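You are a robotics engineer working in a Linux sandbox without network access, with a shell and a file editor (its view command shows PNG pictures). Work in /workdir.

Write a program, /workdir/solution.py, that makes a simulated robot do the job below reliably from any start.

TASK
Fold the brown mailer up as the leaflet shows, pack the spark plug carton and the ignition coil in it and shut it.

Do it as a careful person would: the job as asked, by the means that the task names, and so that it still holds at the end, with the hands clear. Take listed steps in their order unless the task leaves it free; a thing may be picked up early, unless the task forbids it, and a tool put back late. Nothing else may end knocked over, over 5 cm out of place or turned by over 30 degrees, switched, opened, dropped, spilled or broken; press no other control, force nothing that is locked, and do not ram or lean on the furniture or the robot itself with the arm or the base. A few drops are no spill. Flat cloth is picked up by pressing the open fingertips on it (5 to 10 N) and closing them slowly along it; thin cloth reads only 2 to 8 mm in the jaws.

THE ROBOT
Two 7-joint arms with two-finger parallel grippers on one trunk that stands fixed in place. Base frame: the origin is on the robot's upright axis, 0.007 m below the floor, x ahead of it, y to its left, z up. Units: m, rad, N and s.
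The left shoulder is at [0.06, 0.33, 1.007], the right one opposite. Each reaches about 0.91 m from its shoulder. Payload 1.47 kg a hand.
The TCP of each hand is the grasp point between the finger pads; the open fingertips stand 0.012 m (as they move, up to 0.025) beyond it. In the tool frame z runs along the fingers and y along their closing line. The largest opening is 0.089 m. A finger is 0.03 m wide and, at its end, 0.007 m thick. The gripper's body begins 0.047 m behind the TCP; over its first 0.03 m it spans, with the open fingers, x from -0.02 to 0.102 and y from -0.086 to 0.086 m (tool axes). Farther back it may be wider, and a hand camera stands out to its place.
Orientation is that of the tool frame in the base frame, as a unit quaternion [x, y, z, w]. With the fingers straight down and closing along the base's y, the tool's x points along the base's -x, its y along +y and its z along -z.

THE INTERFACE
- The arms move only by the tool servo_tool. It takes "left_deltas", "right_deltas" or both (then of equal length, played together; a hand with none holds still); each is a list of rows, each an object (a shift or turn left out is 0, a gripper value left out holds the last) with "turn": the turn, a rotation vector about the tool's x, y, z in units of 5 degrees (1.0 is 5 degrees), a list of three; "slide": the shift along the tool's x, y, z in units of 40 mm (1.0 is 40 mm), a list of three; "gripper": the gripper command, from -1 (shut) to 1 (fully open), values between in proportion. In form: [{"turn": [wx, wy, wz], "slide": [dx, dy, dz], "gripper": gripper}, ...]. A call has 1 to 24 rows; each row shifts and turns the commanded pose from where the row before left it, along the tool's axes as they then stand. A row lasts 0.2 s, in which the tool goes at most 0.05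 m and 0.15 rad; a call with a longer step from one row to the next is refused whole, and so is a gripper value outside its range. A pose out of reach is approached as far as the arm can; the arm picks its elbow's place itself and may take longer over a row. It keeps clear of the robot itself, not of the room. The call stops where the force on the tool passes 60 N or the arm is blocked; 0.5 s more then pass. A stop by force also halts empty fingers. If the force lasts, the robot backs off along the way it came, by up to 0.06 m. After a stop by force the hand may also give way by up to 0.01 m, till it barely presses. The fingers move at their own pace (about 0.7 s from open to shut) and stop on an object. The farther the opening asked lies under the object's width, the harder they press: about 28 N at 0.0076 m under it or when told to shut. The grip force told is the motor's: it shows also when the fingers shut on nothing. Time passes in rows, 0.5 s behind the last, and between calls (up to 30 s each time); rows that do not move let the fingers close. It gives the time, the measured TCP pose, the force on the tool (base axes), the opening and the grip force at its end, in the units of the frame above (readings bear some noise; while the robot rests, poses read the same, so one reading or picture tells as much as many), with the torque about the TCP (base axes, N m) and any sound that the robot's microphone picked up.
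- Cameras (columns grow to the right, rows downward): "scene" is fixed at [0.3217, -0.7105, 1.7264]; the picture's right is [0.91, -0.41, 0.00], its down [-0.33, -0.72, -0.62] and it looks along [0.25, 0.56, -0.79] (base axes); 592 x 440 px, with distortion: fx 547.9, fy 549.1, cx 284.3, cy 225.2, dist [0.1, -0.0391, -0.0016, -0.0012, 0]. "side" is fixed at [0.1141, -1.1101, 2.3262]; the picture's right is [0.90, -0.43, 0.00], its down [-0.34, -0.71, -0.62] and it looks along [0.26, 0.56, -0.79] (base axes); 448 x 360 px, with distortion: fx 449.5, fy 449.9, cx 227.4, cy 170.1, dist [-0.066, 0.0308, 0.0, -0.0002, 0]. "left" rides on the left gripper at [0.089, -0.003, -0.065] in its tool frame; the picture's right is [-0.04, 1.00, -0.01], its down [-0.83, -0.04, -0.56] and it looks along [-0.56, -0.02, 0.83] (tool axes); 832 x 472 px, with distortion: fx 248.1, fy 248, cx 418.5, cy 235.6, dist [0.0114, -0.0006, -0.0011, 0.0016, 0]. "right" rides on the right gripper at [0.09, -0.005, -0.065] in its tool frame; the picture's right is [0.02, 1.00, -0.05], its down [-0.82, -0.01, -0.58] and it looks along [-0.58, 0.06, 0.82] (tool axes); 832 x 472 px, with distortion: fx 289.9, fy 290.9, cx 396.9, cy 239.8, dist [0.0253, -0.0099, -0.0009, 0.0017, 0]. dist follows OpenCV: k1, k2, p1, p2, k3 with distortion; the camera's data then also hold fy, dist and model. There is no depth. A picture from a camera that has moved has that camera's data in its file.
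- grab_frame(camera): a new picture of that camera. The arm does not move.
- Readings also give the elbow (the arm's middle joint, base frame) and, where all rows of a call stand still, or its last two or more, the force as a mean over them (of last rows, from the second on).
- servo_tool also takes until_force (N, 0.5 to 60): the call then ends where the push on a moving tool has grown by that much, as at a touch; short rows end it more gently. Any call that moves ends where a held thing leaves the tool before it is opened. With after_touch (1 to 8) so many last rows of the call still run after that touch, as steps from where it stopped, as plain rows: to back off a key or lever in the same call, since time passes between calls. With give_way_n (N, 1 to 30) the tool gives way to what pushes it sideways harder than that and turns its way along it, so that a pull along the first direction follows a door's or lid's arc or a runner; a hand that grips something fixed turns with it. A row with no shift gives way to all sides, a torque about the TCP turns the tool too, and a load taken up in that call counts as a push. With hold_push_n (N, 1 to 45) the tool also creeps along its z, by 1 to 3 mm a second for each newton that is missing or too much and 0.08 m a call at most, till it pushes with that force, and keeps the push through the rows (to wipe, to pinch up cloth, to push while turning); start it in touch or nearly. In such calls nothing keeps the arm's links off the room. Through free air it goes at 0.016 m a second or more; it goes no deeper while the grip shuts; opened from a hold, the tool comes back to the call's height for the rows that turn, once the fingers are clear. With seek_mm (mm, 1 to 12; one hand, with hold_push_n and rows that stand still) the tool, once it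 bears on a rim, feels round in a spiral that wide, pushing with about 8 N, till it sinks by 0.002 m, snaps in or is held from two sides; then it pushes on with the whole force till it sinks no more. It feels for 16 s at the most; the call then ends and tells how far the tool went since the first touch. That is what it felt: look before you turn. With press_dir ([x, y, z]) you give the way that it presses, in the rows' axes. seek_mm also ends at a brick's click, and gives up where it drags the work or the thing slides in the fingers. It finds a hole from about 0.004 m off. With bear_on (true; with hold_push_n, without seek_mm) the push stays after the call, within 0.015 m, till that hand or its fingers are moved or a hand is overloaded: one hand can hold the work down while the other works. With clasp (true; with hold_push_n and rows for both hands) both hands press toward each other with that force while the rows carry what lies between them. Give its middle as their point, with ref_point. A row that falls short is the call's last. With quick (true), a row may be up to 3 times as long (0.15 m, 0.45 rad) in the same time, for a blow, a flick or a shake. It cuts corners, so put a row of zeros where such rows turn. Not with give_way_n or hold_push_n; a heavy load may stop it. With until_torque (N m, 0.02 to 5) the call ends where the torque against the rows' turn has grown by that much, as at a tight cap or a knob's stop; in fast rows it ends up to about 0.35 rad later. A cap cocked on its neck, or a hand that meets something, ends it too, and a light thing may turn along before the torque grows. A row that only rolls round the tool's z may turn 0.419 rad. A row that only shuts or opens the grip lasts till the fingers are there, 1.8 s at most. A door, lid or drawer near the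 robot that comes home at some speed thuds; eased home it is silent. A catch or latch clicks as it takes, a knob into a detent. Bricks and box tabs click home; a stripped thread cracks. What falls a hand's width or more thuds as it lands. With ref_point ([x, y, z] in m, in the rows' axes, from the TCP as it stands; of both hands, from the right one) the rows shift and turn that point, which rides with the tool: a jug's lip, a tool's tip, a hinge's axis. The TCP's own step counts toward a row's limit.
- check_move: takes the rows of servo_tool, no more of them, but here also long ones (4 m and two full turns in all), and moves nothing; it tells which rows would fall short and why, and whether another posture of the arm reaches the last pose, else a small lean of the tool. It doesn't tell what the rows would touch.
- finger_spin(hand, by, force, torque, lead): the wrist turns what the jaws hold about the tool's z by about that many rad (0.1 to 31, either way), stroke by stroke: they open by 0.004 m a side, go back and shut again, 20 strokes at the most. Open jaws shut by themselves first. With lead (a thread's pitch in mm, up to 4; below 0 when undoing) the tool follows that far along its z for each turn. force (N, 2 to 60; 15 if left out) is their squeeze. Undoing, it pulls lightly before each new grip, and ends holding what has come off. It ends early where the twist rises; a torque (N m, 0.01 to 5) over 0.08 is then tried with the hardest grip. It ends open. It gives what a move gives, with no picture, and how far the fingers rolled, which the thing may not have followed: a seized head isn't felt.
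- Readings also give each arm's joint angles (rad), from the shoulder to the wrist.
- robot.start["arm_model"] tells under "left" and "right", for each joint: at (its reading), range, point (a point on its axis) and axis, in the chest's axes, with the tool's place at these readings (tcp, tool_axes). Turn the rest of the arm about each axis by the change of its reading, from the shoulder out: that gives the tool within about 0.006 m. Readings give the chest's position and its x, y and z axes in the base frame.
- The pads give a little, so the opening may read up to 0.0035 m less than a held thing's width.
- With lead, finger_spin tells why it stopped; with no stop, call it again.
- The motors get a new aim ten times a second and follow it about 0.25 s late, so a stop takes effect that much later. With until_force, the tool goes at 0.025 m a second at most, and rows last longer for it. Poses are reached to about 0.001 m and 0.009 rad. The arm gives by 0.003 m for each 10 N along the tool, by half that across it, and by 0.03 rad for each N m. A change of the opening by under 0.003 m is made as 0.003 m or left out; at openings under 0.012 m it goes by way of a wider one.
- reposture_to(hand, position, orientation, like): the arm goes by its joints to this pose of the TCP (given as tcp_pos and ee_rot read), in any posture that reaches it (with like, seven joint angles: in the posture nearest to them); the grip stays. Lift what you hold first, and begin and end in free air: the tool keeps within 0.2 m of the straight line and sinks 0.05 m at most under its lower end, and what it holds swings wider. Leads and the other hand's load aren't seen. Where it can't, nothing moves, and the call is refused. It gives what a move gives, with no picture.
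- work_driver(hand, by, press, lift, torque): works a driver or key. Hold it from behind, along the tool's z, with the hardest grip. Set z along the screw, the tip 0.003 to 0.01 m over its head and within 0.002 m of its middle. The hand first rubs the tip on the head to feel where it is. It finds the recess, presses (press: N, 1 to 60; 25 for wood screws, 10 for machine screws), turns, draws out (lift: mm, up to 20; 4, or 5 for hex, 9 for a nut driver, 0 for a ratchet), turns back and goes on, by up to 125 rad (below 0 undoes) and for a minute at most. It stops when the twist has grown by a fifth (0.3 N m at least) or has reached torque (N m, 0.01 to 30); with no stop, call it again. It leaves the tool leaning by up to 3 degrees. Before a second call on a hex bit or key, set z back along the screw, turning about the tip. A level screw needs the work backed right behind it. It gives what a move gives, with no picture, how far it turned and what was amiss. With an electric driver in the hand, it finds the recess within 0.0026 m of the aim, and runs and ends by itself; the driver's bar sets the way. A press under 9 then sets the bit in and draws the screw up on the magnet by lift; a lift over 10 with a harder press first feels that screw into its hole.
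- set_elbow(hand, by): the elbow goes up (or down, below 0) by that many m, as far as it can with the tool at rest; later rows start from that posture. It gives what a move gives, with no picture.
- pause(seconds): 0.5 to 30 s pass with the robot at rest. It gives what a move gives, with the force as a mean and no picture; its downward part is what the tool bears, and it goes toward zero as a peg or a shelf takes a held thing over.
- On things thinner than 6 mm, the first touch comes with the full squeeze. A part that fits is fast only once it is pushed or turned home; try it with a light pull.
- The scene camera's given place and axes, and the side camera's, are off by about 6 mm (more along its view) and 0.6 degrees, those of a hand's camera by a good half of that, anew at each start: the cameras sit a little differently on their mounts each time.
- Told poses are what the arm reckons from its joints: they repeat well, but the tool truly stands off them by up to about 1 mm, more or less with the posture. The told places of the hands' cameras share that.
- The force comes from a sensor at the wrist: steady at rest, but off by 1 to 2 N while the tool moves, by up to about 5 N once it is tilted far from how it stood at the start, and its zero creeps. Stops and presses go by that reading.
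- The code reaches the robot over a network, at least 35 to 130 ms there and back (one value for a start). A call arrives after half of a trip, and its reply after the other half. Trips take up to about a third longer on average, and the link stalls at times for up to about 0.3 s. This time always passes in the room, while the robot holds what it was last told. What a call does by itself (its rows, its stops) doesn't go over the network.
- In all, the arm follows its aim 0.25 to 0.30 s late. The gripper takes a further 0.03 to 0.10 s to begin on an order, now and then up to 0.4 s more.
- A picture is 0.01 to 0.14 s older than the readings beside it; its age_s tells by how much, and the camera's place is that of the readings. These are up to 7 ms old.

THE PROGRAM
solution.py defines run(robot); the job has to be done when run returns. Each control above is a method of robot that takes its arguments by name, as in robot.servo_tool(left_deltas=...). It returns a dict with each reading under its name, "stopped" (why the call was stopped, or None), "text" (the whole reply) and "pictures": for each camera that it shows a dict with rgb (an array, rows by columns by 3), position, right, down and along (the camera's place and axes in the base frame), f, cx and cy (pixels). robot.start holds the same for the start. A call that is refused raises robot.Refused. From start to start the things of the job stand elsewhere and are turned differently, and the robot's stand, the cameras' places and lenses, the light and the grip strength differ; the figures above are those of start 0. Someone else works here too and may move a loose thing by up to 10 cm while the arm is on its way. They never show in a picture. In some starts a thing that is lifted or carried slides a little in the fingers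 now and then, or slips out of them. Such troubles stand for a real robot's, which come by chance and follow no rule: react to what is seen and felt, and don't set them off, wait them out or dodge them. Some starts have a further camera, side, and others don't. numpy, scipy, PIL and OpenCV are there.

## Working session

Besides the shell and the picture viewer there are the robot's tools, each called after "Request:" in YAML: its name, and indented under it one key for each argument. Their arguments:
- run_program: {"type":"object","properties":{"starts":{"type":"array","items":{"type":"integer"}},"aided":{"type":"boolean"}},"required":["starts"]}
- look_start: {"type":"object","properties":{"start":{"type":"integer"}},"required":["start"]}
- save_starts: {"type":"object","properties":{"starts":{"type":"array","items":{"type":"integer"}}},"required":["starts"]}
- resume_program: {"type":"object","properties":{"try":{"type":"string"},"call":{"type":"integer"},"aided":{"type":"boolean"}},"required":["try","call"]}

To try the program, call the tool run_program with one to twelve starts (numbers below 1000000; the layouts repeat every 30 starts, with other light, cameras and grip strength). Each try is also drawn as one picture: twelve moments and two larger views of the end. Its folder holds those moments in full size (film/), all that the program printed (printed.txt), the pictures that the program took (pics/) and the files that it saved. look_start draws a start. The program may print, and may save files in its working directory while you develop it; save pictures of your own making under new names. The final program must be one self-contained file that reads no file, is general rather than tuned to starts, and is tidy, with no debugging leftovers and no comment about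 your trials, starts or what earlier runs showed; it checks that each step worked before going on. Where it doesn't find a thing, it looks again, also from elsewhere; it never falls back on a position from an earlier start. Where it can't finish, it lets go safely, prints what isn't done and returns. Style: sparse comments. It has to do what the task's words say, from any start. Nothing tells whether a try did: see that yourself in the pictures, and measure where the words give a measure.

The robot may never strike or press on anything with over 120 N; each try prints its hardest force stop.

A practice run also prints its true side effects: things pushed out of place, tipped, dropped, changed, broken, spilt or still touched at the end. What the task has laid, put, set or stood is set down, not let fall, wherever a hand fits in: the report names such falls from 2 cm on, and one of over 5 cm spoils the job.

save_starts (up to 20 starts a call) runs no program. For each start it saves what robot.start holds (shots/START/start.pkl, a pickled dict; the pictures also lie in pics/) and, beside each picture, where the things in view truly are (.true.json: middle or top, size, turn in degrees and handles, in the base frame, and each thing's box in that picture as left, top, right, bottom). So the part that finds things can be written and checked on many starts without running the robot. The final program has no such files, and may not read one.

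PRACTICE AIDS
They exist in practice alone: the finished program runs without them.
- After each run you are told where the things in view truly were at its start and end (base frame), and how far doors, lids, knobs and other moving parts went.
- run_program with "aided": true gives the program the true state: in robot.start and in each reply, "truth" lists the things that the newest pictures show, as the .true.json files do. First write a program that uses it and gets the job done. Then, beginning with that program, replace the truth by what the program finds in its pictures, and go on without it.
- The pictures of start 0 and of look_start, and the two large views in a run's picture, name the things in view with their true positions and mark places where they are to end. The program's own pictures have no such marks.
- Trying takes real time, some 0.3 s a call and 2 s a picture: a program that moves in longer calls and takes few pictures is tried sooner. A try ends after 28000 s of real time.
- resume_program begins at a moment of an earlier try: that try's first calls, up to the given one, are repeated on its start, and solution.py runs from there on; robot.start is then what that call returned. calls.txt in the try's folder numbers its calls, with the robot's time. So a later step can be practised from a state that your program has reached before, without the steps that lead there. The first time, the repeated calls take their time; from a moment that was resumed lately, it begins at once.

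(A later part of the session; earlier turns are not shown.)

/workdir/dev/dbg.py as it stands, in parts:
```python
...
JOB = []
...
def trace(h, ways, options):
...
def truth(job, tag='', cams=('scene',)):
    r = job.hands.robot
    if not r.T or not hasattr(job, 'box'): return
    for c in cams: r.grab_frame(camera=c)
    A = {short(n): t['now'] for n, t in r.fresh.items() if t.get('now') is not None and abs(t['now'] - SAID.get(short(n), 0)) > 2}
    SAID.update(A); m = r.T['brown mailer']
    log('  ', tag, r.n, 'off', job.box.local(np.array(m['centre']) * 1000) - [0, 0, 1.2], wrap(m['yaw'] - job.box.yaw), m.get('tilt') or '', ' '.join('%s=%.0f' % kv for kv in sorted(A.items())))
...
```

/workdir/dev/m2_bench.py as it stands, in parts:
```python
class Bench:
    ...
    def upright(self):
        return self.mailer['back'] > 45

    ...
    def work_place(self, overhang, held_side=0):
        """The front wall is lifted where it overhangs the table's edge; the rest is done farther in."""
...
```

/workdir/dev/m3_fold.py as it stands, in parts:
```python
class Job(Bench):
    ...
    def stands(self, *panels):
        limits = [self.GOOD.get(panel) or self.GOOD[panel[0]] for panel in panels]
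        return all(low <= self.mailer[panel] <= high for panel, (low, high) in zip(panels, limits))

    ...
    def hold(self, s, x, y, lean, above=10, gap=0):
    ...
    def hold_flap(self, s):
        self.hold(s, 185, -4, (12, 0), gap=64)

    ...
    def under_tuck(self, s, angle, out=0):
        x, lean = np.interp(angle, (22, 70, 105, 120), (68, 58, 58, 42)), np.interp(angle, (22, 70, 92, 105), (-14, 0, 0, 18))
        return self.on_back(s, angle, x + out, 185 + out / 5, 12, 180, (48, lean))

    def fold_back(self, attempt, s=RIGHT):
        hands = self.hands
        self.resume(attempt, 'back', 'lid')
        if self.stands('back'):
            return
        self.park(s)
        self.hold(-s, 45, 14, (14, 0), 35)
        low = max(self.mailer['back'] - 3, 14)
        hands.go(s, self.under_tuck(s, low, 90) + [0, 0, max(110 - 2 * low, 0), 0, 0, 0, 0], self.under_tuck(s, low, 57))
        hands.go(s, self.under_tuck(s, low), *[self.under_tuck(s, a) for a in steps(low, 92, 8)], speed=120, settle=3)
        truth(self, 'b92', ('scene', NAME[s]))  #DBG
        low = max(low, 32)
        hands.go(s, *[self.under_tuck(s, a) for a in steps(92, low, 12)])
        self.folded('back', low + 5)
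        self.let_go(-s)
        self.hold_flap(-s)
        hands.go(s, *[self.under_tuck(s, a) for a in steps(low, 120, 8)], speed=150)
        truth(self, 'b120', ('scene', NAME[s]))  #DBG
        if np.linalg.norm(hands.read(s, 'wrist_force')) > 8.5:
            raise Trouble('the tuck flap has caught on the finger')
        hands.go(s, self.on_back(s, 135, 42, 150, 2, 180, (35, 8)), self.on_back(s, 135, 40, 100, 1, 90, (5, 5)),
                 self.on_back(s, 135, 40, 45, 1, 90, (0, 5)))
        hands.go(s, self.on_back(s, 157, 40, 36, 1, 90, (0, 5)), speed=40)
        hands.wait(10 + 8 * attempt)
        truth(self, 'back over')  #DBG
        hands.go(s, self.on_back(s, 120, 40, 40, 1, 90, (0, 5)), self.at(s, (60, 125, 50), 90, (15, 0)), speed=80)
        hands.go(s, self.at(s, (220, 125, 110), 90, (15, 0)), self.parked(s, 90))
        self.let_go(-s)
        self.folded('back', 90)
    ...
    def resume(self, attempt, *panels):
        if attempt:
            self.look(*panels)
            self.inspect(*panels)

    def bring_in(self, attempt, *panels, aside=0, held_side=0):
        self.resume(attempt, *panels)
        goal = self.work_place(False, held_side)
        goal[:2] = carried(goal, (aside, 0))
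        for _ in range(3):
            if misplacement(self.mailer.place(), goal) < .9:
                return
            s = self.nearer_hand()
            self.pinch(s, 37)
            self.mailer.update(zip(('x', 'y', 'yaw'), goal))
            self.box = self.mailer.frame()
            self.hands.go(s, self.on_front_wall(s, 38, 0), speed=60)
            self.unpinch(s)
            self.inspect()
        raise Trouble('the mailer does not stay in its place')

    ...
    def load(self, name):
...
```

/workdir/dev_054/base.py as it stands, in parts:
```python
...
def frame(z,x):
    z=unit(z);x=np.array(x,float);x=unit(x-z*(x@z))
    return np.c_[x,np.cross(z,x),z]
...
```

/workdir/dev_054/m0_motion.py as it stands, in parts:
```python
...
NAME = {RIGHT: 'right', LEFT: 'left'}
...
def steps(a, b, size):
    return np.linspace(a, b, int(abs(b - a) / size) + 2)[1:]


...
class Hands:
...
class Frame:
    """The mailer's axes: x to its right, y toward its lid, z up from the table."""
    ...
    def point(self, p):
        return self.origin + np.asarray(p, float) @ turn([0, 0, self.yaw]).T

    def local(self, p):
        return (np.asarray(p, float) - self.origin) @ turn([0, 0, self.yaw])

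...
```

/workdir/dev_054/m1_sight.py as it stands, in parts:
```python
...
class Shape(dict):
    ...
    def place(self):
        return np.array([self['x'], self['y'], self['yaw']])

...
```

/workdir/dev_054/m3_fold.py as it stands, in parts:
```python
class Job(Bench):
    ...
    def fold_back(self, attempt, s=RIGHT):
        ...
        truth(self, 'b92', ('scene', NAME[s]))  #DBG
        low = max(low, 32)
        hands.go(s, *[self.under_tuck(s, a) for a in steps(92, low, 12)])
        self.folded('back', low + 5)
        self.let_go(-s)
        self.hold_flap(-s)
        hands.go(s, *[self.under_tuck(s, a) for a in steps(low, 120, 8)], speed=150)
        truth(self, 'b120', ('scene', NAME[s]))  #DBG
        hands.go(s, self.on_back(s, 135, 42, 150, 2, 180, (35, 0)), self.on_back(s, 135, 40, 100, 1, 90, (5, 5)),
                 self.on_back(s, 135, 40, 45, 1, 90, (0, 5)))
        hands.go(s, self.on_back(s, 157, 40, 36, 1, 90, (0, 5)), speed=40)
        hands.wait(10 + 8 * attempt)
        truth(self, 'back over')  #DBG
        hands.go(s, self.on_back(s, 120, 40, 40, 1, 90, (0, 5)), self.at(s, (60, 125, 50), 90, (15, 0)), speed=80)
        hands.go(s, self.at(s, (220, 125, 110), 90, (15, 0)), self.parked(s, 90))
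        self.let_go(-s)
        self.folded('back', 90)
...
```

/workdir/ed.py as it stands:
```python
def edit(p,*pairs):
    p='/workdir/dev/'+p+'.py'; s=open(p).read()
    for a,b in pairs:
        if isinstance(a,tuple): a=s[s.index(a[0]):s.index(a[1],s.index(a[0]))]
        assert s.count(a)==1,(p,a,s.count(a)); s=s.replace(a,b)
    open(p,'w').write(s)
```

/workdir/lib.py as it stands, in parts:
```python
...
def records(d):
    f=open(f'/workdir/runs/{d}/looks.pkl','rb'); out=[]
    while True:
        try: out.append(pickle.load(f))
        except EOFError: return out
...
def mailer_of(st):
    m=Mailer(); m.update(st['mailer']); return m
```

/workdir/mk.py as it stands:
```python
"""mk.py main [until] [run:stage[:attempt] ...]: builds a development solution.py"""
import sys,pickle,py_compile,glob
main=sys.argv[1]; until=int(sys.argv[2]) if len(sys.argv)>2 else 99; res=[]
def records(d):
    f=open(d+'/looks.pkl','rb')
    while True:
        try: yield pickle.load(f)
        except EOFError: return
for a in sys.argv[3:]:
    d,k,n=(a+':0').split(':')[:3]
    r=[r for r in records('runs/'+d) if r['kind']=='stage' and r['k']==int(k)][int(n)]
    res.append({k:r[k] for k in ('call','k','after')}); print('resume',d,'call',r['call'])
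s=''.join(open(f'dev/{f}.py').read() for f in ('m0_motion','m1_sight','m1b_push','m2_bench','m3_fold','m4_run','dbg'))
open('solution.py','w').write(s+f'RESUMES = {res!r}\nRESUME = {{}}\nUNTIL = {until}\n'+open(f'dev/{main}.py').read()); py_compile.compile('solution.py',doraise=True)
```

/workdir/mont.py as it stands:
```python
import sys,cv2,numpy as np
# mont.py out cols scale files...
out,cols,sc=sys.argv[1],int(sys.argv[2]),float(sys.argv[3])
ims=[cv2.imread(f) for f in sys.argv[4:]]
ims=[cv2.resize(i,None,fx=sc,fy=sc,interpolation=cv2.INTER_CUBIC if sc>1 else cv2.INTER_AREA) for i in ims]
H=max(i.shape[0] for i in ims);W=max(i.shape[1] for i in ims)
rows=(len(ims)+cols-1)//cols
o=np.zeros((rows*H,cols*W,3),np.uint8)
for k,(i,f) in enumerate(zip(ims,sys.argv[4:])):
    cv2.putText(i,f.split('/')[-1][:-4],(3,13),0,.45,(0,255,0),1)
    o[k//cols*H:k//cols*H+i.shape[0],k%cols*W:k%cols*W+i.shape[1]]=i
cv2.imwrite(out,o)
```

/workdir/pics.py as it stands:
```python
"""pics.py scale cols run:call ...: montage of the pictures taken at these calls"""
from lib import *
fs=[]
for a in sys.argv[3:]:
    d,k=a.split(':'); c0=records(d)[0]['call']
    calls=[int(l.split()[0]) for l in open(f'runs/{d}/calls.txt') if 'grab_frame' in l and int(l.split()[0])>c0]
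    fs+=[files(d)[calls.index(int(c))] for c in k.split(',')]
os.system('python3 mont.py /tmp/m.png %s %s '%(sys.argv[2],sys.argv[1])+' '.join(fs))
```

Request:
resume_program:
  try: "054_start116"
  call: 193
  aided: true

```text
start 116: the program ran to its end; ended at 590 s after 159 calls; force stops 1, the hardest at 80 N; side effects: rt box on the floor; picture: runs/055_start116/film.png
truly, at the start (base frame, m): brown mailer middle [0.598, -0.106, 0.74], turned -18.0 degrees; spark plug carton middle [0.636, 0.399, 0.751], turned -85.0 degrees; brown mailer inside top [0.599, -0.102, 0.741], turned -18.0 degrees; ignition coil middle [0.616, -0.319, 0.75], turned -82.0 degrees; brown mailer left lid wing middle [0.554, 0.084, 0.74], turned to 0.0 degrees (shut 90.0, open 0.0); brown mailer left back ear middle [0.517, 0.006, 0.74], turned to 0.0 degrees (shut 90.0, open 0.0); brown mailer left inner wall middle [0.43, -0.052, 0.74], turned to -0.0 degrees (shut 90.0, open 0.0); brown mailer left wall top middle [0.458, -0.061, 0.74], turned to -0.0 degrees (shut 90.0, open 0.0); brown mailer left outer wall middle [0.486, -0.07, 0.74], turned to -0.0 degrees (shut 90.0, open 0.0); brown mailer lid middle [0.649, 0.052, 0.74], turned to -0.0 degrees (shut 90.0, open 0.0); brown mailer back wall middle [0.624, -0.027, 0.74], turned to -0.0 degrees (shut 90.0, open 0.0); brown mailer tuck flap middle [0.673, 0.126, 0.74], turned to -0.0 degrees (shut 90.0, open 0.0); brown mailer left front ear middle [0.467, -0.15, 0.74], turned to -0.0 degrees (shut 90.0, open 0.0); brown mailer right lid wing middle [0.744, 0.022, 0.74], turned to 0.0 degrees (shut 90.0, open 0.0); brown mailer front wall middle [0.572, -0.185, 0.74], turned to 0.0 degrees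 (shut 90.0, open 0.0); brown mailer right back ear middle [0.729, -0.062, 0.74], turned to 0.0 degrees (shut 90.0, open 0.0)
truly, at the end (base frame, m): brown mailer middle [0.171, 0.389, 0.078], turned 15.0 degrees; spark plug carton middle [0.636, 0.399, 0.751], turned -85.0 degrees; ignition coil middle [0.553, -0.368, 0.75], turned -89.0 degrees
truly, parts that move: brown mailer left lid wing turns from 90 (shut) to 0 (open) degrees: 0 at the start, -1.1 to 0.2 on the way, -0.8 at the end; brown mailer left back ear turns from 90 (shut) to 0 (open) degrees: 0 at the start, -49.6 to 0.7 on the way, -26.4 at the end; brown mailer left inner wall turns from 90 (shut) to 0 (open) degrees: -0 at the start, -0.3 to 0.3 on the way, 0.1 at the end; brown mailer left wall top turns from 90 (shut) to 0 (open) degrees: -0 at the start, -0.3 to 4.8 on the way, -0.1 at the end; brown mailer left outer wall turns from 90 (shut) to 0 (open) degrees: -0 at the start, -0 to 2.1 on the way, 0 at the end; brown mailer lid turns from 90 (shut) to 0 (open) degrees: -0 at the start, -1.8 to 13.7 on the way, 0.3 at the end; brown mailer back wall turns from 90 (shut) to 0 (open) degrees: -0 at the start, -0 to 155.1 on the way, 92.4 at the end; brown mailer tuck flap turns from 90 (shut) to 0 (open) degrees: -0 at the start, -0 to 1.2 on the way, 1.1 at the end
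fold the back wall: the tuck flap has caught on the finger
fold the back wall: a move was stopped: stopped in row 11 (left hand): the force on the tool passed its limit at 80 N (the readings are from after the stop); the commanded pose is now the measured one
fold the back wall: the mailer is not seen where it should be
fold the back wall: the mailer is not seen where it should be
fold the back wall: the mailer is not seen where it should be
Not done: fold the back wall
```

Request:
resume_program:
  try: "054_start119"
  call: 410
  aided: true

```text
start 119: the program ran to its end; ended at 697 s after 39 calls; force stops 0; side effects: none; picture: runs/056_start119/film.png
truly, at the start (base frame, m): brown mailer middle [0.597, -0.024, 0.74], turned -151.0 degrees; spark plug carton middle [0.687, -0.374, 0.751], turned -3.0 degrees; brown mailer inside top [0.598, -0.028, 0.741], turned -151.0 degrees; ignition coil middle [0.588, 0.223, 0.749], turned -57.0 degrees; brown mailer right lid wing middle [0.59, -0.219, 0.74], turned to 0.0 degrees (shut 90.0, open 0.0); brown mailer front wall middle [0.556, 0.048, 0.74], turned to 0.0 degrees (shut 90.0, open 0.0); brown mailer right front ear middle [0.459, -0.006, 0.74], turned to -0.0 degrees (shut 90.0, open 0.0); brown mailer right back ear middle [0.539, -0.15, 0.74], turned to 0.0 degrees (shut 90.0, open 0.0); brown mailer tuck flap middle [0.715, -0.238, 0.74], turned to -0.0 degrees (shut 90.0, open 0.0); brown mailer lid middle [0.677, -0.169, 0.74], turned to -0.0 degrees (shut 90.0, open 0.0); brown mailer left front ear middle [0.654, 0.101, 0.74], turned to -0.0 degrees (shut 90.0, open 0.0); brown mailer right inner wall middle [0.442, -0.11, 0.74], turned to -0.0 degrees (shut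 90.0, open 0.0); brown mailer right wall top middle [0.468, -0.096, 0.74], turned to -0.0 degrees (shut 90.0, open 0.0); brown mailer right outer wall middle [0.494, -0.081, 0.74], turned to -0.0 degrees (shut 90.0, open 0.0); brown mailer back wall middle [0.637, -0.098, 0.74], turned to -0.0 degrees (shut 90.0, open 0.0); brown mailer left outer wall middle [0.699, 0.032, 0.74], turned to -0.0 degrees (shut 90.0, open 0.0)
truly, at the end (base frame, m): brown mailer middle [0.55, -0.052, 0.74], turned -87.0 degrees; spark plug carton middle [0.687, -0.374, 0.751], turned -3.0 degrees; brown mailer inside top [0.554, -0.052, 0.741], turned -87.0 degrees; ignition coil middle [0.584, 0.342, 0.749], turned -45.0 degrees; brown mailer right lid wing middle [0.615, -0.149, 0.852], turned to 0.0 degrees (shut 90.0, open 0.0); brown mailer left lid wing middle [0.606, 0.051, 0.851], turned to 0.1 degrees (shut 90.0, open 0.0); brown mailer tuck flap middle [0.613, -0.048, 0.928], turned to 0.6 degrees (shut 90.0, open 0.0); brown mailer left wall top middle [0.546, 0.035, 0.794], turned to 84.2 degrees (shut 90.0, open 0.0); brown mailer lid middle [0.61, -0.049, 0.85], turned to -0.0 degrees (shut 90.0, open 0.0); brown mailer right front ear middle [0.504, -0.165, 0.767], turned to 11.9 degrees (shut 90.0, open 0.0); brown mailer left outer wall middle [0.546, 0.038, 0.767], turned to 89.5 degrees (shut 90.0, open 0.0); brown mailer left inner wall middle [0.546, 0.031, 0.768], turned to 95.0 degrees (shut 90.0, open 0.0); brown mailer left front ear middle [0.515, 0.033, 0.765], turned to 89.5 degrees (shut 90.0, open 0.0); brown mailer right back ear middle [0.587, -0.142, 0.767], turned to 79.7 degrees (shut 90.0, open 0.0); brown mailer left back ear middle [0.579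, 0.036, 0.766], turned to 89.5 degrees (shut 90.0, open 0.0); brown mailer right wall top middle [0.557, -0.199, 0.74], turned to 1.2 degrees (shut 90.0, open 0.0)
truly, parts that move: brown mailer right lid wing turns from 90 (shut) to 0 (open) degrees: 0 at the start, 0 to 0 on the way, 0 at the end; brown mailer front wall turns from 90 (shut) to 0 (open) degrees: 0 at the start, 0 to 153.9 on the way, 90.1 at the end; brown mailer right front ear turns from 90 (shut) to 0 (open) degrees: -0 at the start, -52.1 to 12.2 on the way, 11.9 at the end; brown mailer right back ear turns from 90 (shut) to 0 (open) degrees: 0 at the start, -44.5 to 139.6 on the way, 79.7 at the end; brown mailer tuck flap turns from 90 (shut) to 0 (open) degrees: -0 at the start, -0.1 to 0.7 on the way, 0.6 at the end; brown mailer lid turns from 90 (shut) to 0 (open) degrees: -0 at the start, -1.1 to 12.1 on the way, -0 at the end; brown mailer left front ear turns from 90 (shut) to 0 (open) degrees: -0 at the start, -52.1 to 141.7 on the way, 89.5 at the end; brown mailer right inner wall turns from 90 (shut) to 0 (open) degrees: -0 at the start, -0 to 2 on the way, 1.2 at the end
fold the left side wall: the mailer has moved
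The mailer is folded, packed and shut.
```

Request:
resume_program:
  try: "054_start23"
  call: 303
  aided: true

```text
start 23: the program ran to its end; ended at 579 s after 57 calls; force stops 0; side effects: none; picture: runs/057_start23/film.png
truly, at the start (base frame, m): brown mailer middle [0.518, 0.278, 0.746], turned -56.0 degrees; spark plug carton middle [0.343, 0.642, 0.757], turned 69.0 degrees; brown mailer inside top [0.521, 0.28, 0.747], turned -56.0 degrees; ignition coil middle [0.841, 0.071, 0.755], turned 174.0 degrees; brown mailer left inner wall middle [0.419, 0.424, 0.746], turned to 0.0 degrees (shut 90.0, open 0.0); brown mailer left wall top middle [0.436, 0.399, 0.746], turned to 0.0 degrees (shut 90.0, open 0.0); brown mailer left front ear middle [0.388, 0.324, 0.746], turned to -0.0 degrees (shut 90.0, open 0.0); brown mailer left outer wall middle [0.452, 0.375, 0.746], turned to -0.0 degrees (shut 90.0, open 0.0); brown mailer left back ear middle [0.523, 0.416, 0.746], turned to 0.0 degrees (shut 90.0, open 0.0); brown mailer front wall middle [0.449, 0.231, 0.746], turned to 0.0 degrees (shut 90.0, open 0.0); brown mailer left lid wing middle [0.6, 0.454, 0.746], turned to 0.0 degrees (shut 90.0, open 0.0); brown mailer back wall middle [0.587, 0.325, 0.746], turned to -0.0 degrees (shut 90.0, open 0.0)
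truly, at the end (base frame, m): brown mailer middle [0.595, 0.202, 0.746], turned -87.0 degrees; spark plug carton middle [0.343, 0.642, 0.757], turned 69.0 degrees; brown mailer inside top [0.599, 0.202, 0.747], turned -87.0 degrees; ignition coil middle [0.489, 0.542, 0.755], turned 135.0 degrees; brown mailer left lid wing middle [0.651, 0.305, 0.857], turned to 0.2 degrees (shut 90.0, open 0.0); brown mailer tuck flap middle [0.66, 0.205, 0.934], turned to 1.1 degrees (shut 90.0, open 0.0); brown mailer right lid wing middle [0.662, 0.105, 0.857], turned to 0.0 degrees (shut 90.0, open 0.0); brown mailer left wall top middle [0.59, 0.289, 0.8], turned to 84.9 degrees (shut 90.0, open 0.0); brown mailer lid middle [0.656, 0.205, 0.855], turned to -0.6 degrees (shut 90.0, open 0.0); brown mailer left outer wall middle [0.59, 0.291, 0.773], turned to 89.5 degrees (shut 90.0, open 0.0); brown mailer left front ear middle [0.557, 0.287, 0.773], turned to 89.5 degrees (shut 90.0, open 0.0); brown mailer left inner wall middle [0.59, 0.285, 0.774], turned to 94.3 degrees (shut 90.0, open 0.0); brown mailer right front ear middle [0.566, 0.109, 0.773], turned to 79.2 degrees (shut 90.0, open 0.0); brown mailer left back ear middle [0.623, 0.29, 0.773], turned to 89.5 degrees (shut 90.0, open 0.0); brown mailer right back ear middle [0.633, 0.112, 0.773], turned to 79.6 degrees (shut 90.0, open 0.0); brown mailer right inner wall middle [0.604, 0.025, 0.747], turned to 0.9 degrees (shut 90.0, open 0.0)
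truly, parts that move: brown mailer left inner wall turns from 90 (shut) to 0 (open) degrees: 0 at the start, 0 to 109.4 on the way, 94.3 at the end; brown mailer left wall top turns from 90 (shut) to 0 (open) degrees: 0 at the start, -0.3 to 84.9 on the way, 84.9 at the end; brown mailer left front ear turns from 90 (shut) to 0 (open) degrees: -0 at the start, -20.5 to 141 on the way, 89.5 at the end; brown mailer left outer wall turns from 90 (shut) to 0 (open) degrees: -0 at the start, -0 to 90.5 on the way, 89.5 at the end; brown mailer left back ear turns from 90 (shut) to 0 (open) degrees: 0 at the start, -35.8 to 138.6 on the way, 89.5 at the end; brown mailer front wall turns from 90 (shut) to 0 (open) degrees: 0 at the start, 0 to 144.7 on the way, 87.3 at the end; brown mailer left lid wing turns from 90 (shut) to 0 (open) degrees: 0 at the start, 0 to 0.2 on the way, 0.2 at the end; brown mailer back wall turns from 90 (shut) to 0 (open) degrees: -0 at the start, -0 to 152 on the way, 87.3 at the end
The mailer is folded, packed and shut.
```

```bash
cd /workdir && cat > tr.sh <<'E'
awk -v a=$2 -v b=$3 '$1>=a && $1<=b' /workdir/runs/$1/trace.txt | sed 's/| el [^ ]*//; s/ tip//; s/| err/|/; s/| q [^S]*//' | cut -c1-130
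E
chmod +x tr.sh; head -32 runs/055_start116/log.txt | cut -c1-190; ./tr.sh 055_start116 218 228; echo; cut -c1-150 runs/056_start119/log.txt; echo; grep -v "look" runs/057_start23/log.txt | cut -c1-150
```

```text
STAGE 3 fold the back wall call 193 t 311.4
   look 1 196/0 198 off [-0.6, 3.4, 21.0] -0.0 22 bw=22 fw=88 lfe=-13 rfe=-13
   look 2 80/0 203 off [-1.8, -0.8, 0.0] -0.2  
   b92 207 off [-2.0, -2.7, 0.0] -2.2  bw=79 l=14
   look 11 208/6 212 off [0.1, 1.1, 0.0] 0.5  bw=34 l=1
   look 1 118/6 217 off [-1.0, 0.9, 0.0] 0.5  
   b120 220 off [-1.0, 0.9, 15.0] 0.5 7 l=13 low=2 lwt=5
FAILED 220 the tuck flap has caught on the finger
   failed 221 off [-1.0, 0.9, 6.0] 0.5 3 l=8 lwt=1
STAGE 3' fold the back wall call 232 t 368.6
   look 5 179/0 234 off [0.5, -0.7, 0.0] -0.1  low=0
   measure bw 54
   measure l -0
   look 1 312/0 239 off [-0.0, -0.3, 0.0] -0.2  
   measure bw 54
   measure l -0
   look 4 94/0 244 off [-2.6, 1.5, 0.0] -0.7  bw=54 l=1
   look 5 75/0 249 off [-2.1, -2.0, 0.0] 0.2  
   b92 253 off [-1.1, -2.1, 0.0] 0.2  bw=83 l=9
   look 5 176/0 258 off [0.8, -0.1, 0.0] 0.7  bw=55 l=1
   look 2 98/0 263 off [-0.8, -0.1, 0.0] 0.8  
   b120 266 off [-0.8, -0.1, 0.0] 0.8  l=6
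  ! 417.3 ['stopped in row 11 (left hand): the force on the tool passed its limit at 80 N (the readings are from after the stop); the commanded pose is now the measured one']
FAILED 267 a move was stopped: stopped in row 11 (left hand): the force on the tool passed its limit at 80 N (the readings are from after the stop); the commanded pose is now the measured on
   failed 268 off [-4.0, -70.1, 0.0] -20.2  bw=100 l=3
STAGE 3'' fold the back wall call 281 t 437.2
   look 111 139/0 283 off [0.8, 1.0, 0.0] -0.2  l=1
   measure bw 57
   measure l 2/1
   look 2 226/0 288 off [-0.3, -0.9, 0.0] -0.3  
   measure bw 65
   measure l -0/1
218 349.6 r 51.2 -15.8 175.1 | 9.2 1.1 2.4 -0 -0 1 | F 12.0 -3.5 10.2 | w 0.0 
222 351.5 r 43.0 -17.4 171.7 | 1.0 -0.5 -0.9 -0 -0 0 | F -1.1 -0.2 1.3 | w 12.1 
223 353.4 r 108.3 6.6 228.2 | 0.6 -1.1 -0.7 -0 -0 0 | F -0.6 -0.8 1.0 | w 12.1 
224 354.3 r 108.2 6.6 228.3 | 0.4 -1.2 -0.6 -0 -0 0 | F -0.9 -0.6 1.0 | w 12.1 
225 356.1 l -172.4 -4.9 1.9 | 0.4 -1.3 5.7 -0 -0 -0 | F 2.2 -1.5 20.1 | w 85.3 
226 357.1 l -182.6 -10.4 21.4 | 8.7 -6.5 -62.8 -0 0 0 | F 0.5 -0.2 -0.4 | w 79.7 STOP 
227 358.6 l -191.6 -3.9 84.0 | -0.2 0.0 -0.2 0 0 0 | F 0.3 0.2 0.0 | w 79.7 
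228 359.7 l -191.3 -4.5 149.6 | 0.0 -0.6 -0.4 0 0 0 | F 0.4 0.4 -0.2 | w 79.7 

STAGE 6 fold the left side wall call 410 t 649.6
   look 18 282/35 413 off [0.2, 0.6, 0.4] 0.5  bw=88 fw=90 lfe=90 liw=95 low=90 lwt=84 rbe=80 rfe=12
FAILED 413 the mailer has moved
   failed 414 off [0.2, 0.6, 0.4] 0.5  
STAGE 6' fold the left side wall call 425 t 668.5
   look 1 294/0 427 off [0.3, -0.0, 0.4] 0.6  lbe=90
   measure low 88/90
   look 1 502/0 433 off [0.6, 0.2, 0.4] 0.2  
   measure low 92/90
   look 1 413/0 436 off [0.7, 0.7, 0.4] 0.5  
   look 2 266/0 439 off [0.4, 1.1, 0.4] 0.5  
   look 1 508/0 449 off [0.4, 1.2, 0.4] 0.2  

STAGE 6 fold the left side wall call 303 t 493.1
   side up 332 off [2.7, 1.3, 0.9] -0.4  lbe=90 lfe=90 liw=7 low=90 lwt=8
   dragged 340 off [-1.4, 4.2, 0.9] 0.6  bw=83 fw=87 liw=108 lwt=72
   pressed 344 off [-4.4, 4.2, 0.9] 0.6  liw=99 lwt=80
   dragged 349 off [-2.4, 9.2, 0.9] 3.6  liw=104 lwt=77
  ! 567.2 ['heard: click, click']
   pressed 353 off [-5.4, 9.2, 0.9] 3.6  bw=87 liw=94 lwt=85
   measure low 90/90
```

View /workdir/runs/055_start116/film.png

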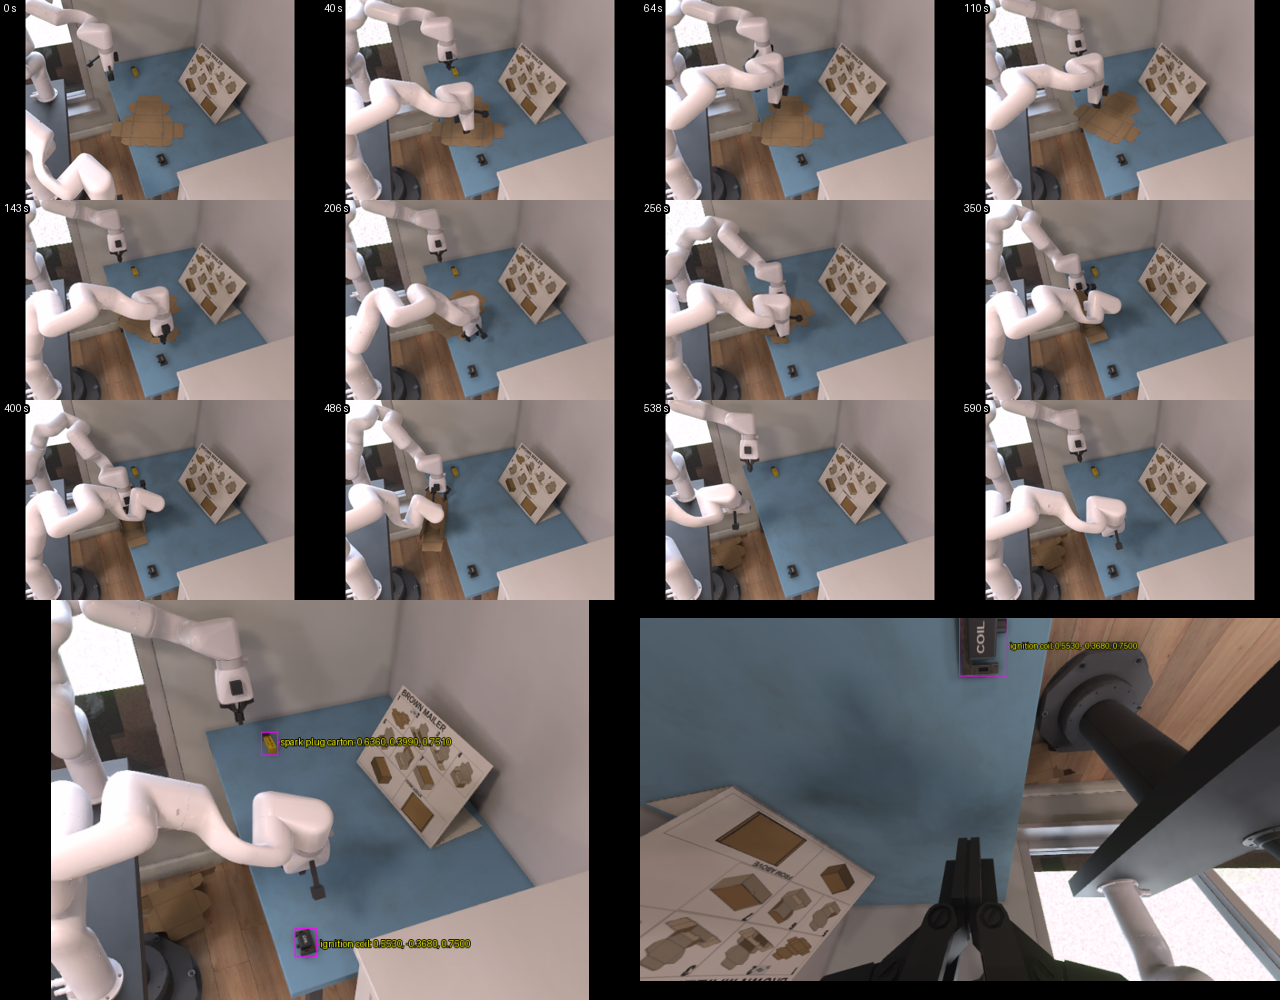

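```bash
cd /workdir && awk '$1>=259 && $1<=272' runs/055_start116/trace.txt | cut -c1-170; sed -n 33,60p runs/055_start116/log.txt | cut -c1-120; python3 pics.py .8 2 055_start116:263,268 056_start119:412,432
```

```text
259 407.8 l tip -171.1 -4.0 13.6 | err 0.2 -0.0 0.7 -0 0 0 | F 0.6 0.3 -0.2 | w 64.5 | q 0.2 0.3 0.1 2.3 0.4 0.5 1.6 | el 0.30  
260 409.6 l tip -171.3 -3.5 5.9 | err 0.0 0.5 11.0 -0 0 0 | F 0.5 -0.1 1.4 | w 64.5 | q 0.2 0.3 0.1 2.3 0.4 0.5 1.6 | el 0.30 STOP 
261 411.3 l tip -171.3 -3.8 4.8 | err 0.0 -0.3 -1.1 0 -1 -0 | F 0.4 -4.2 28.2 | w 68.5 | q 0.2 0.3 0.1 2.3 0.4 0.4 1.6 | el 0.30  
264 414.3 r tip 41.4 -17.1 170.3 | err -0.6 -0.2 -2.3 -0 -0 -0 | F -0.6 -0.2 1.0 | w 0.0 | q -0.0 0.4 0.3 1.9 0.8 1.2 -1.8 | el -0.32  
267 417.3 r tip 39.1 -26.9 96.1 | err -0.9 -58.6 55.8 49 3 -21 | F -0.4 -0.1 0.9 | w 0.0 | q 0.3 0.3 0.2 2.1 0.5 0.8 -0.8 | el -0.29 STOP 
269 418.9 r tip 39.9 -26.5 96.3 | err 0.8 0.4 0.2 -0 -0 -0 | F -0.2 0.2 0.8 | w 12.1 | q 0.3 0.3 0.2 2.1 0.5 0.8 -0.8 | el -0.29  
270 420.8 r tip 73.2 -16.0 179.8 | err 1.2 0.9 0.5 -0 -0 -0 | F -0.2 -0.1 0.7 | w 12.1 | q 0.2 0.2 0.2 2.0 0.4 1.1 -0.8 | el -0.30  
271 421.6 r tip 72.8 -16.1 179.4 | err 0.8 0.8 0.1 -0 0 -0 | F -0.2 -0.1 0.7 | w 12.1 | q 0.2 0.2 0.2 2.0 0.4 1.1 -0.8 | el -0.30  
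272 423.3 r tip 200.8 -16.8 178.9 | err 0.8 0.0 -0.4 0 -0 -0 | F -0.6 -0.4 0.6 | w 12.1 | q 0.0 0.1 0.1 2.0 0.4 1.2 -1.0 | el -0.32  
   look 3 61/0 293 off [-0.2, 0.8, 0.0] 0.1  bw=64
   look 3 42/3 298 off [0.2, -1.7, 0.0] 0.3  
   b92 302 off [-0.5, -2.9, 0.0] -0.7  bw=81 l=10
   look 3 104/5 307 off [1.0, -1.9, 0.0] -0.4  bw=64 l=1
   look 2 82/1 312 off [-0.0, -1.1, 0.0] -0.2  
   b120 315 off [-0.0, -1.1, 0.0] -0.2  l=4
   back over 319 off [-0.6, 0.8, 0.0] -0.2  bw=155 l=-2 lbe=-50 rbe=-50
  ! 526.7 ['heard: thud']
LOOKFAIL 328
FAILED 328 the mailer is not seen where it should be
   failed 329 off [-293.8, -367.5, -662.0] 121.8 115 
STAGE 3''' fold the back wall call 331 t 541.4
   look 78 127/24 333 off [-425.1, -216.5, -662.0] 102.0 116 
   measure bw 104
   measure l 0
LOOKFAIL 339
FAILED 339 the mailer is not seen where it should be
   failed 340 off [-425.1, -216.5, -662.0] 102.0 116 
STAGE 3'''' fold the back wall call 342 t 565.9
   look 7 120/22 344 off [-418.4, -216.0, -662.0] 101.9 116 
   measure bw 106
   measure l 0
LOOKFAIL 349
FAILED 349 the mailer is not seen where it should be
   failed 350 off [-418.4, -216.0, -662.0] 101.9 116 
```

View /tmp/m.png

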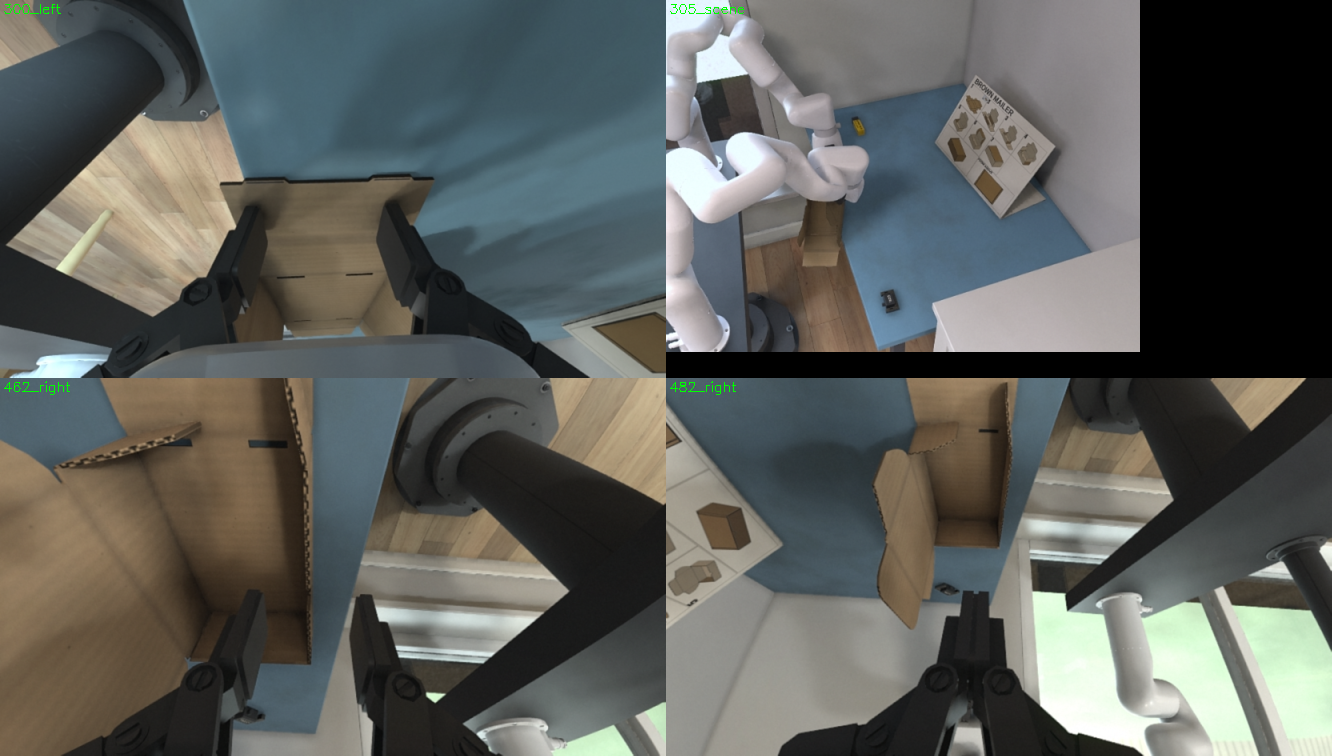

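```bash
cd /workdir && awk '$1>=273 && $1<=276' runs/055_start116/trace.txt | cut -c1-170; sed -n '1,3p' runs/055_start116/calls.txt | cut -c1-200; grep "^267 " runs/055_start116/calls.txt | cut -c1-300; python3 - <<'E'
from lib import *
R=records('055_start116')
for r in R:
    if r['kind']=='look' and r['call'] in (198,217,263):
        st=r['after']; m=mailer_of(st); F=Frame(*st['table'][:2]); 
        print(r['call'],np.round(m.place(),1),np.round(st['table'][0],1),round(st['table'][1],1),'front finger depth',np.round(F.local(m.frame().point([[-185,-42,0],[0,-56,0],[0,0,0]]))[:,1],1))
L=pickle.load(open('layouts.pkl','rb'))
print([ (n,int(L[n]['table'][0][0]),int(L[n]['table'][1])) for n in range(30)])
E
python3 pics.py 1.3 2 055_start116:265,268
```

```text
273 424.6 l tip -173.1 -3.3 4.8 | err -0.1 0.0 8.5 -0 1 -0 | F -0.7 -1.3 4.7 | w 77.2 | q 0.2 0.3 0.1 2.3 0.4 0.4 1.6 | el 0.30  
274 425.7 l tip -179.2 -3.7 32.7 | err 12.5 0.2 -51.7 -0 0 -0 | F 0.6 0.4 -0.3 | w 76.0 | q 0.2 0.2 0.1 2.4 0.4 0.5 1.6 | el 0.30 STOP 
275 427.1 l tip -192.0 -3.7 84.7 | err -0.3 0.2 0.3 -0 0 0 | F 0.5 0.4 -0.1 | w 76.0 | q 0.2 0.1 0.0 2.4 0.3 0.6 1.6 | el 0.31  
276 428.4 l tip -192.3 -3.7 150.7 | err -0.6 0.1 0.7 -0 -0 0 | F 0.5 0.3 -0.2 | w 76.3 | q 0.2 -0.0 0.0 2.3 0.3 0.8 1.7 | el 0.32  
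1 6.0 s reposture_to
2 8.4 s servo_tool
3 9.8 s reposture_to
267 417.3 s servo_tool
198 [515.7   1.  -83. ] [463.4  27.7 738.8] -86.7 front finger depth [-3.3 -5.3 50.6]
217 [510.2   0.9 -85.5] [463.4  27.7 738.8] -86.7 front finger depth [ -0.7 -10.8  45.2]
263 [509.2   3.2 -85.8] [463.4  27.7 738.8] -86.7 front finger depth [ -0.7 -11.7  44.3]
[(0, 404, -87), (1, 320, -87), (2, 434, -82), (3, 410, -85), (4, 448, -95), (5, 456, -91), (6, 431, -85), (7, 489, -94), (8, 440, -96), (9, 397, -86), (10, 448, -96), (11, 439, -93), (12, 425, -93), (13, 468, -90), (14, 380, -91), (15, 449, -91), (16, 454, -95), (17, 433, -92), (18, 487, -94), (19, 423, -96), (20, 446, -91), (21, 283, -91), (22, 456, -95), (23, 402, -50), (24, 447, -85), (25, 382, -91), (26, 458, -86), (27, 396, -90), (28, 227, -89), (29, 447, -87)]
```

View /tmp/m.png

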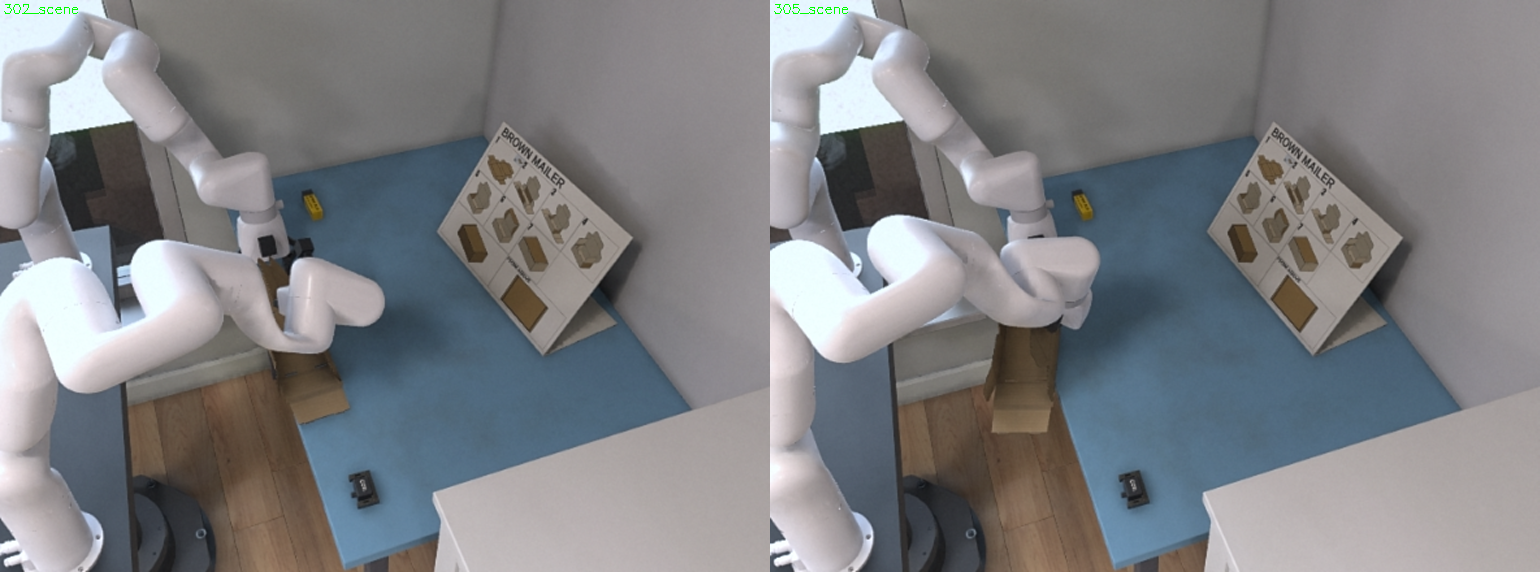

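```bash
cd /workdir && python3 - <<'E'
from lib import *
for r in records('054_start119'):
    if r['kind']=='look' and r['call'] in (290,):
        a,b=mailer_of(r['before']),mailer_of(r['after']); print(a.frame().local(b.frame().origin),b['yaw']-a['yaw'])
from ed import edit
edit('m3_fold',
("""        x, lean = np.interp(angle, (22, 70, 105, 120), (68, 58, 58, 42)), np.interp(angle, (22, 70, 92, 105), (-14, 0, 0, 18))
""","""        x, lean = np.interp(angle, (22, 70), (68, 58)), np.interp(angle, (22, 70, 98, 120), (-14, 0, 0, 8))
"""),
("""        hands.go(s, *[self.under_tuck(s, a) for a in steps(low, 120, 8)], speed=150)
""","""        hands.go(s, *[self.under_tuck(s, a, -np.interp(a, (32, 55, 100), (0, 9, 16))) for a in steps(low, 120, 8)], speed=150)
"""),
("180, (35, 8)),","180, (35, 0)),"),
("self.hold(s, 185, -4, (12, 0), gap=64)","self.hold(s, 185, 5, (12, 0), gap=64)"),
("""        if self.stands('back'):
            return
""","""        if self.stands('back'):
            return
        if self.upright():
            self.bring_in(0, overhang=True)
"""),
("""aside=0, held_side=0):
        self.resume(attempt, *panels)
        goal = self.work_place(False, held_side)""","""aside=0, held_side=0, overhang=False):
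        self.resume(attempt, *panels)
        goal = self.work_place(overhang, held_side)"""))
E
cat > dev/x_exp.py <<'E'
LENIENT = False
_go = Hands.go
def go(self, s, *poses, **o):
    fine = traceback.extract_stack()[-2].name in ('fold_ears', 'fold_back') and len(poses) > 10
    if not fine: return _go(self, s, *poses, **o)
    for k in range(0, len(poses), 2):
        _go(self, s, *poses[k:k + 2], **o); truth(JOB[0], 'k%d' % k, (NAME[s],))
Hands.go = go
E
python3 mk.py x_exp -1 054_start116:3 054_start119:4 054_start23:6:1
```

```text
[-6.5 11.   0. ] 3.0371817042860982
resume 054_start116 call 193
resume 054_start119 call 252
resume 054_start23 call 368
```

Request:
resume_program:
  try: "054_start116"
  call: 193
  aided: true

```text
start 116: the program ran to its end; ended at 385 s after 51 calls; force stops 0; side effects: none; picture: runs/058_start116/film.png
truly, at the start (base frame, m): brown mailer middle [0.598, -0.106, 0.74], turned -18.0 degrees; spark plug carton middle [0.636, 0.399, 0.751], turned -85.0 degrees; brown mailer inside top [0.599, -0.102, 0.741], turned -18.0 degrees; ignition coil middle [0.616, -0.319, 0.75], turned -82.0 degrees; brown mailer left lid wing middle [0.554, 0.084, 0.74], turned to 0.0 degrees (shut 90.0, open 0.0); brown mailer left back ear middle [0.517, 0.006, 0.74], turned to 0.0 degrees (shut 90.0, open 0.0); brown mailer left inner wall middle [0.43, -0.052, 0.74], turned to -0.0 degrees (shut 90.0, open 0.0); brown mailer left wall top middle [0.458, -0.061, 0.74], turned to -0.0 degrees (shut 90.0, open 0.0); brown mailer left outer wall middle [0.486, -0.07, 0.74], turned to -0.0 degrees (shut 90.0, open 0.0); brown mailer lid middle [0.649, 0.052, 0.74], turned to -0.0 degrees (shut 90.0, open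 0.0); brown mailer back wall middle [0.624, -0.027, 0.74], turned to -0.0 degrees (shut 90.0, open 0.0); brown mailer tuck flap middle [0.673, 0.126, 0.74], turned to -0.0 degrees (shut 90.0, open 0.0); brown mailer left front ear middle [0.467, -0.15, 0.74], turned to -0.0 degrees (shut 90.0, open 0.0); brown mailer right lid wing middle [0.744, 0.022, 0.74], turned to 0.0 degrees (shut 90.0, open 0.0); brown mailer front wall middle [0.572, -0.185, 0.74], turned to 0.0 degrees (shut 90.0, open 0.0); brown mailer right back ear middle [0.729, -0.062, 0.74], turned to 0.0 degrees (shut 90.0, open 0.0)
truly, at the end (base frame, m): brown mailer middle [0.513, 0.001, 0.74], turned -85.0 degrees; spark plug carton middle [0.636, 0.399, 0.751], turned -85.0 degrees; brown mailer inside top [0.517, 0.001, 0.741], turned -85.0 degrees; ignition coil middle [0.553, -0.368, 0.75], turned -89.0 degrees; brown mailer left lid wing middle [0.557, 0.105, 0.851], turned to 0.2 degrees (shut 90.0, open 0.0); brown mailer right lid wing middle [0.576, -0.093, 0.851], turned to 0.0 degrees (shut 90.0, open 0.0); brown mailer tuck flap middle [0.564, 0.006, 0.928], turned to 1.1 degrees (shut 90.0, open 0.0); brown mailer lid middle [0.567, 0.006, 0.849], turned to 1.3 degrees (shut 90.0, open 0.0); brown mailer right front ear middle [0.461, -0.115, 0.765], turned to -12.8 degrees (shut 90.0, open 0.0); brown mailer left front ear middle [0.439, 0.105, 0.765], turned to -12.8 degrees (shut 90.0, open 0.0); brown mailer left back ear middle [0.564, 0.117, 0.766], turned to -15.3 degrees (shut 90.0, open 0.0); brown mailer right back ear middle [0.585, -0.103, 0.766], turned to -15.3 degrees (shut 90.0, open 0.0); brown mailer left wall top middle [0.499, 0.147, 0.74], turned to -0.2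 degrees (shut 90.0, open 0.0); brown mailer right wall top middle [0.527, -0.146, 0.74], turned to 0.1 degrees (shut 90.0, open 0.0); brown mailer left inner wall middle [0.496, 0.177, 0.74], turned to 0.2 degrees (shut 90.0, open 0.0); brown mailer right inner wall middle [0.529, -0.175, 0.74], turned to -0.1 degrees (shut 90.0, open 0.0)
truly, parts that move: brown mailer left lid wing turns from 90 (shut) to 0 (open) degrees: 0 at the start, 0 to 0.2 on the way, 0.2 at the end; brown mailer left back ear turns from 90 (shut) to 0 (open) degrees: 0 at the start, -34.5 to 0.7 on the way, -15.3 at the end; brown mailer left inner wall turns from 90 (shut) to 0 (open) degrees: -0 at the start, -0.1 to 1.9 on the way, 0.2 at the end; brown mailer left wall top turns from 90 (shut) to 0 (open) degrees: -0 at the start, -0.3 to 1.8 on the way, -0.2 at the end; brown mailer left outer wall turns from 90 (shut) to 0 (open) degrees: -0 at the start, -0 to 2.2 on the way, 0 at the end; brown mailer lid turns from 90 (shut) to 0 (open) degrees: -0 at the start, -0 to 12.9 on the way, 1.3 at the end; brown mailer back wall turns from 90 (shut) to 0 (open) degrees: -0 at the start, -0 to 151.6 on the way, 90.3 at the end; brown mailer tuck flap turns from 90 (shut) to 0 (open) degrees: -0 at the start, -0 to 1.2 on the way, 1.1 at the end
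The mailer is folded, packed and shut.
```

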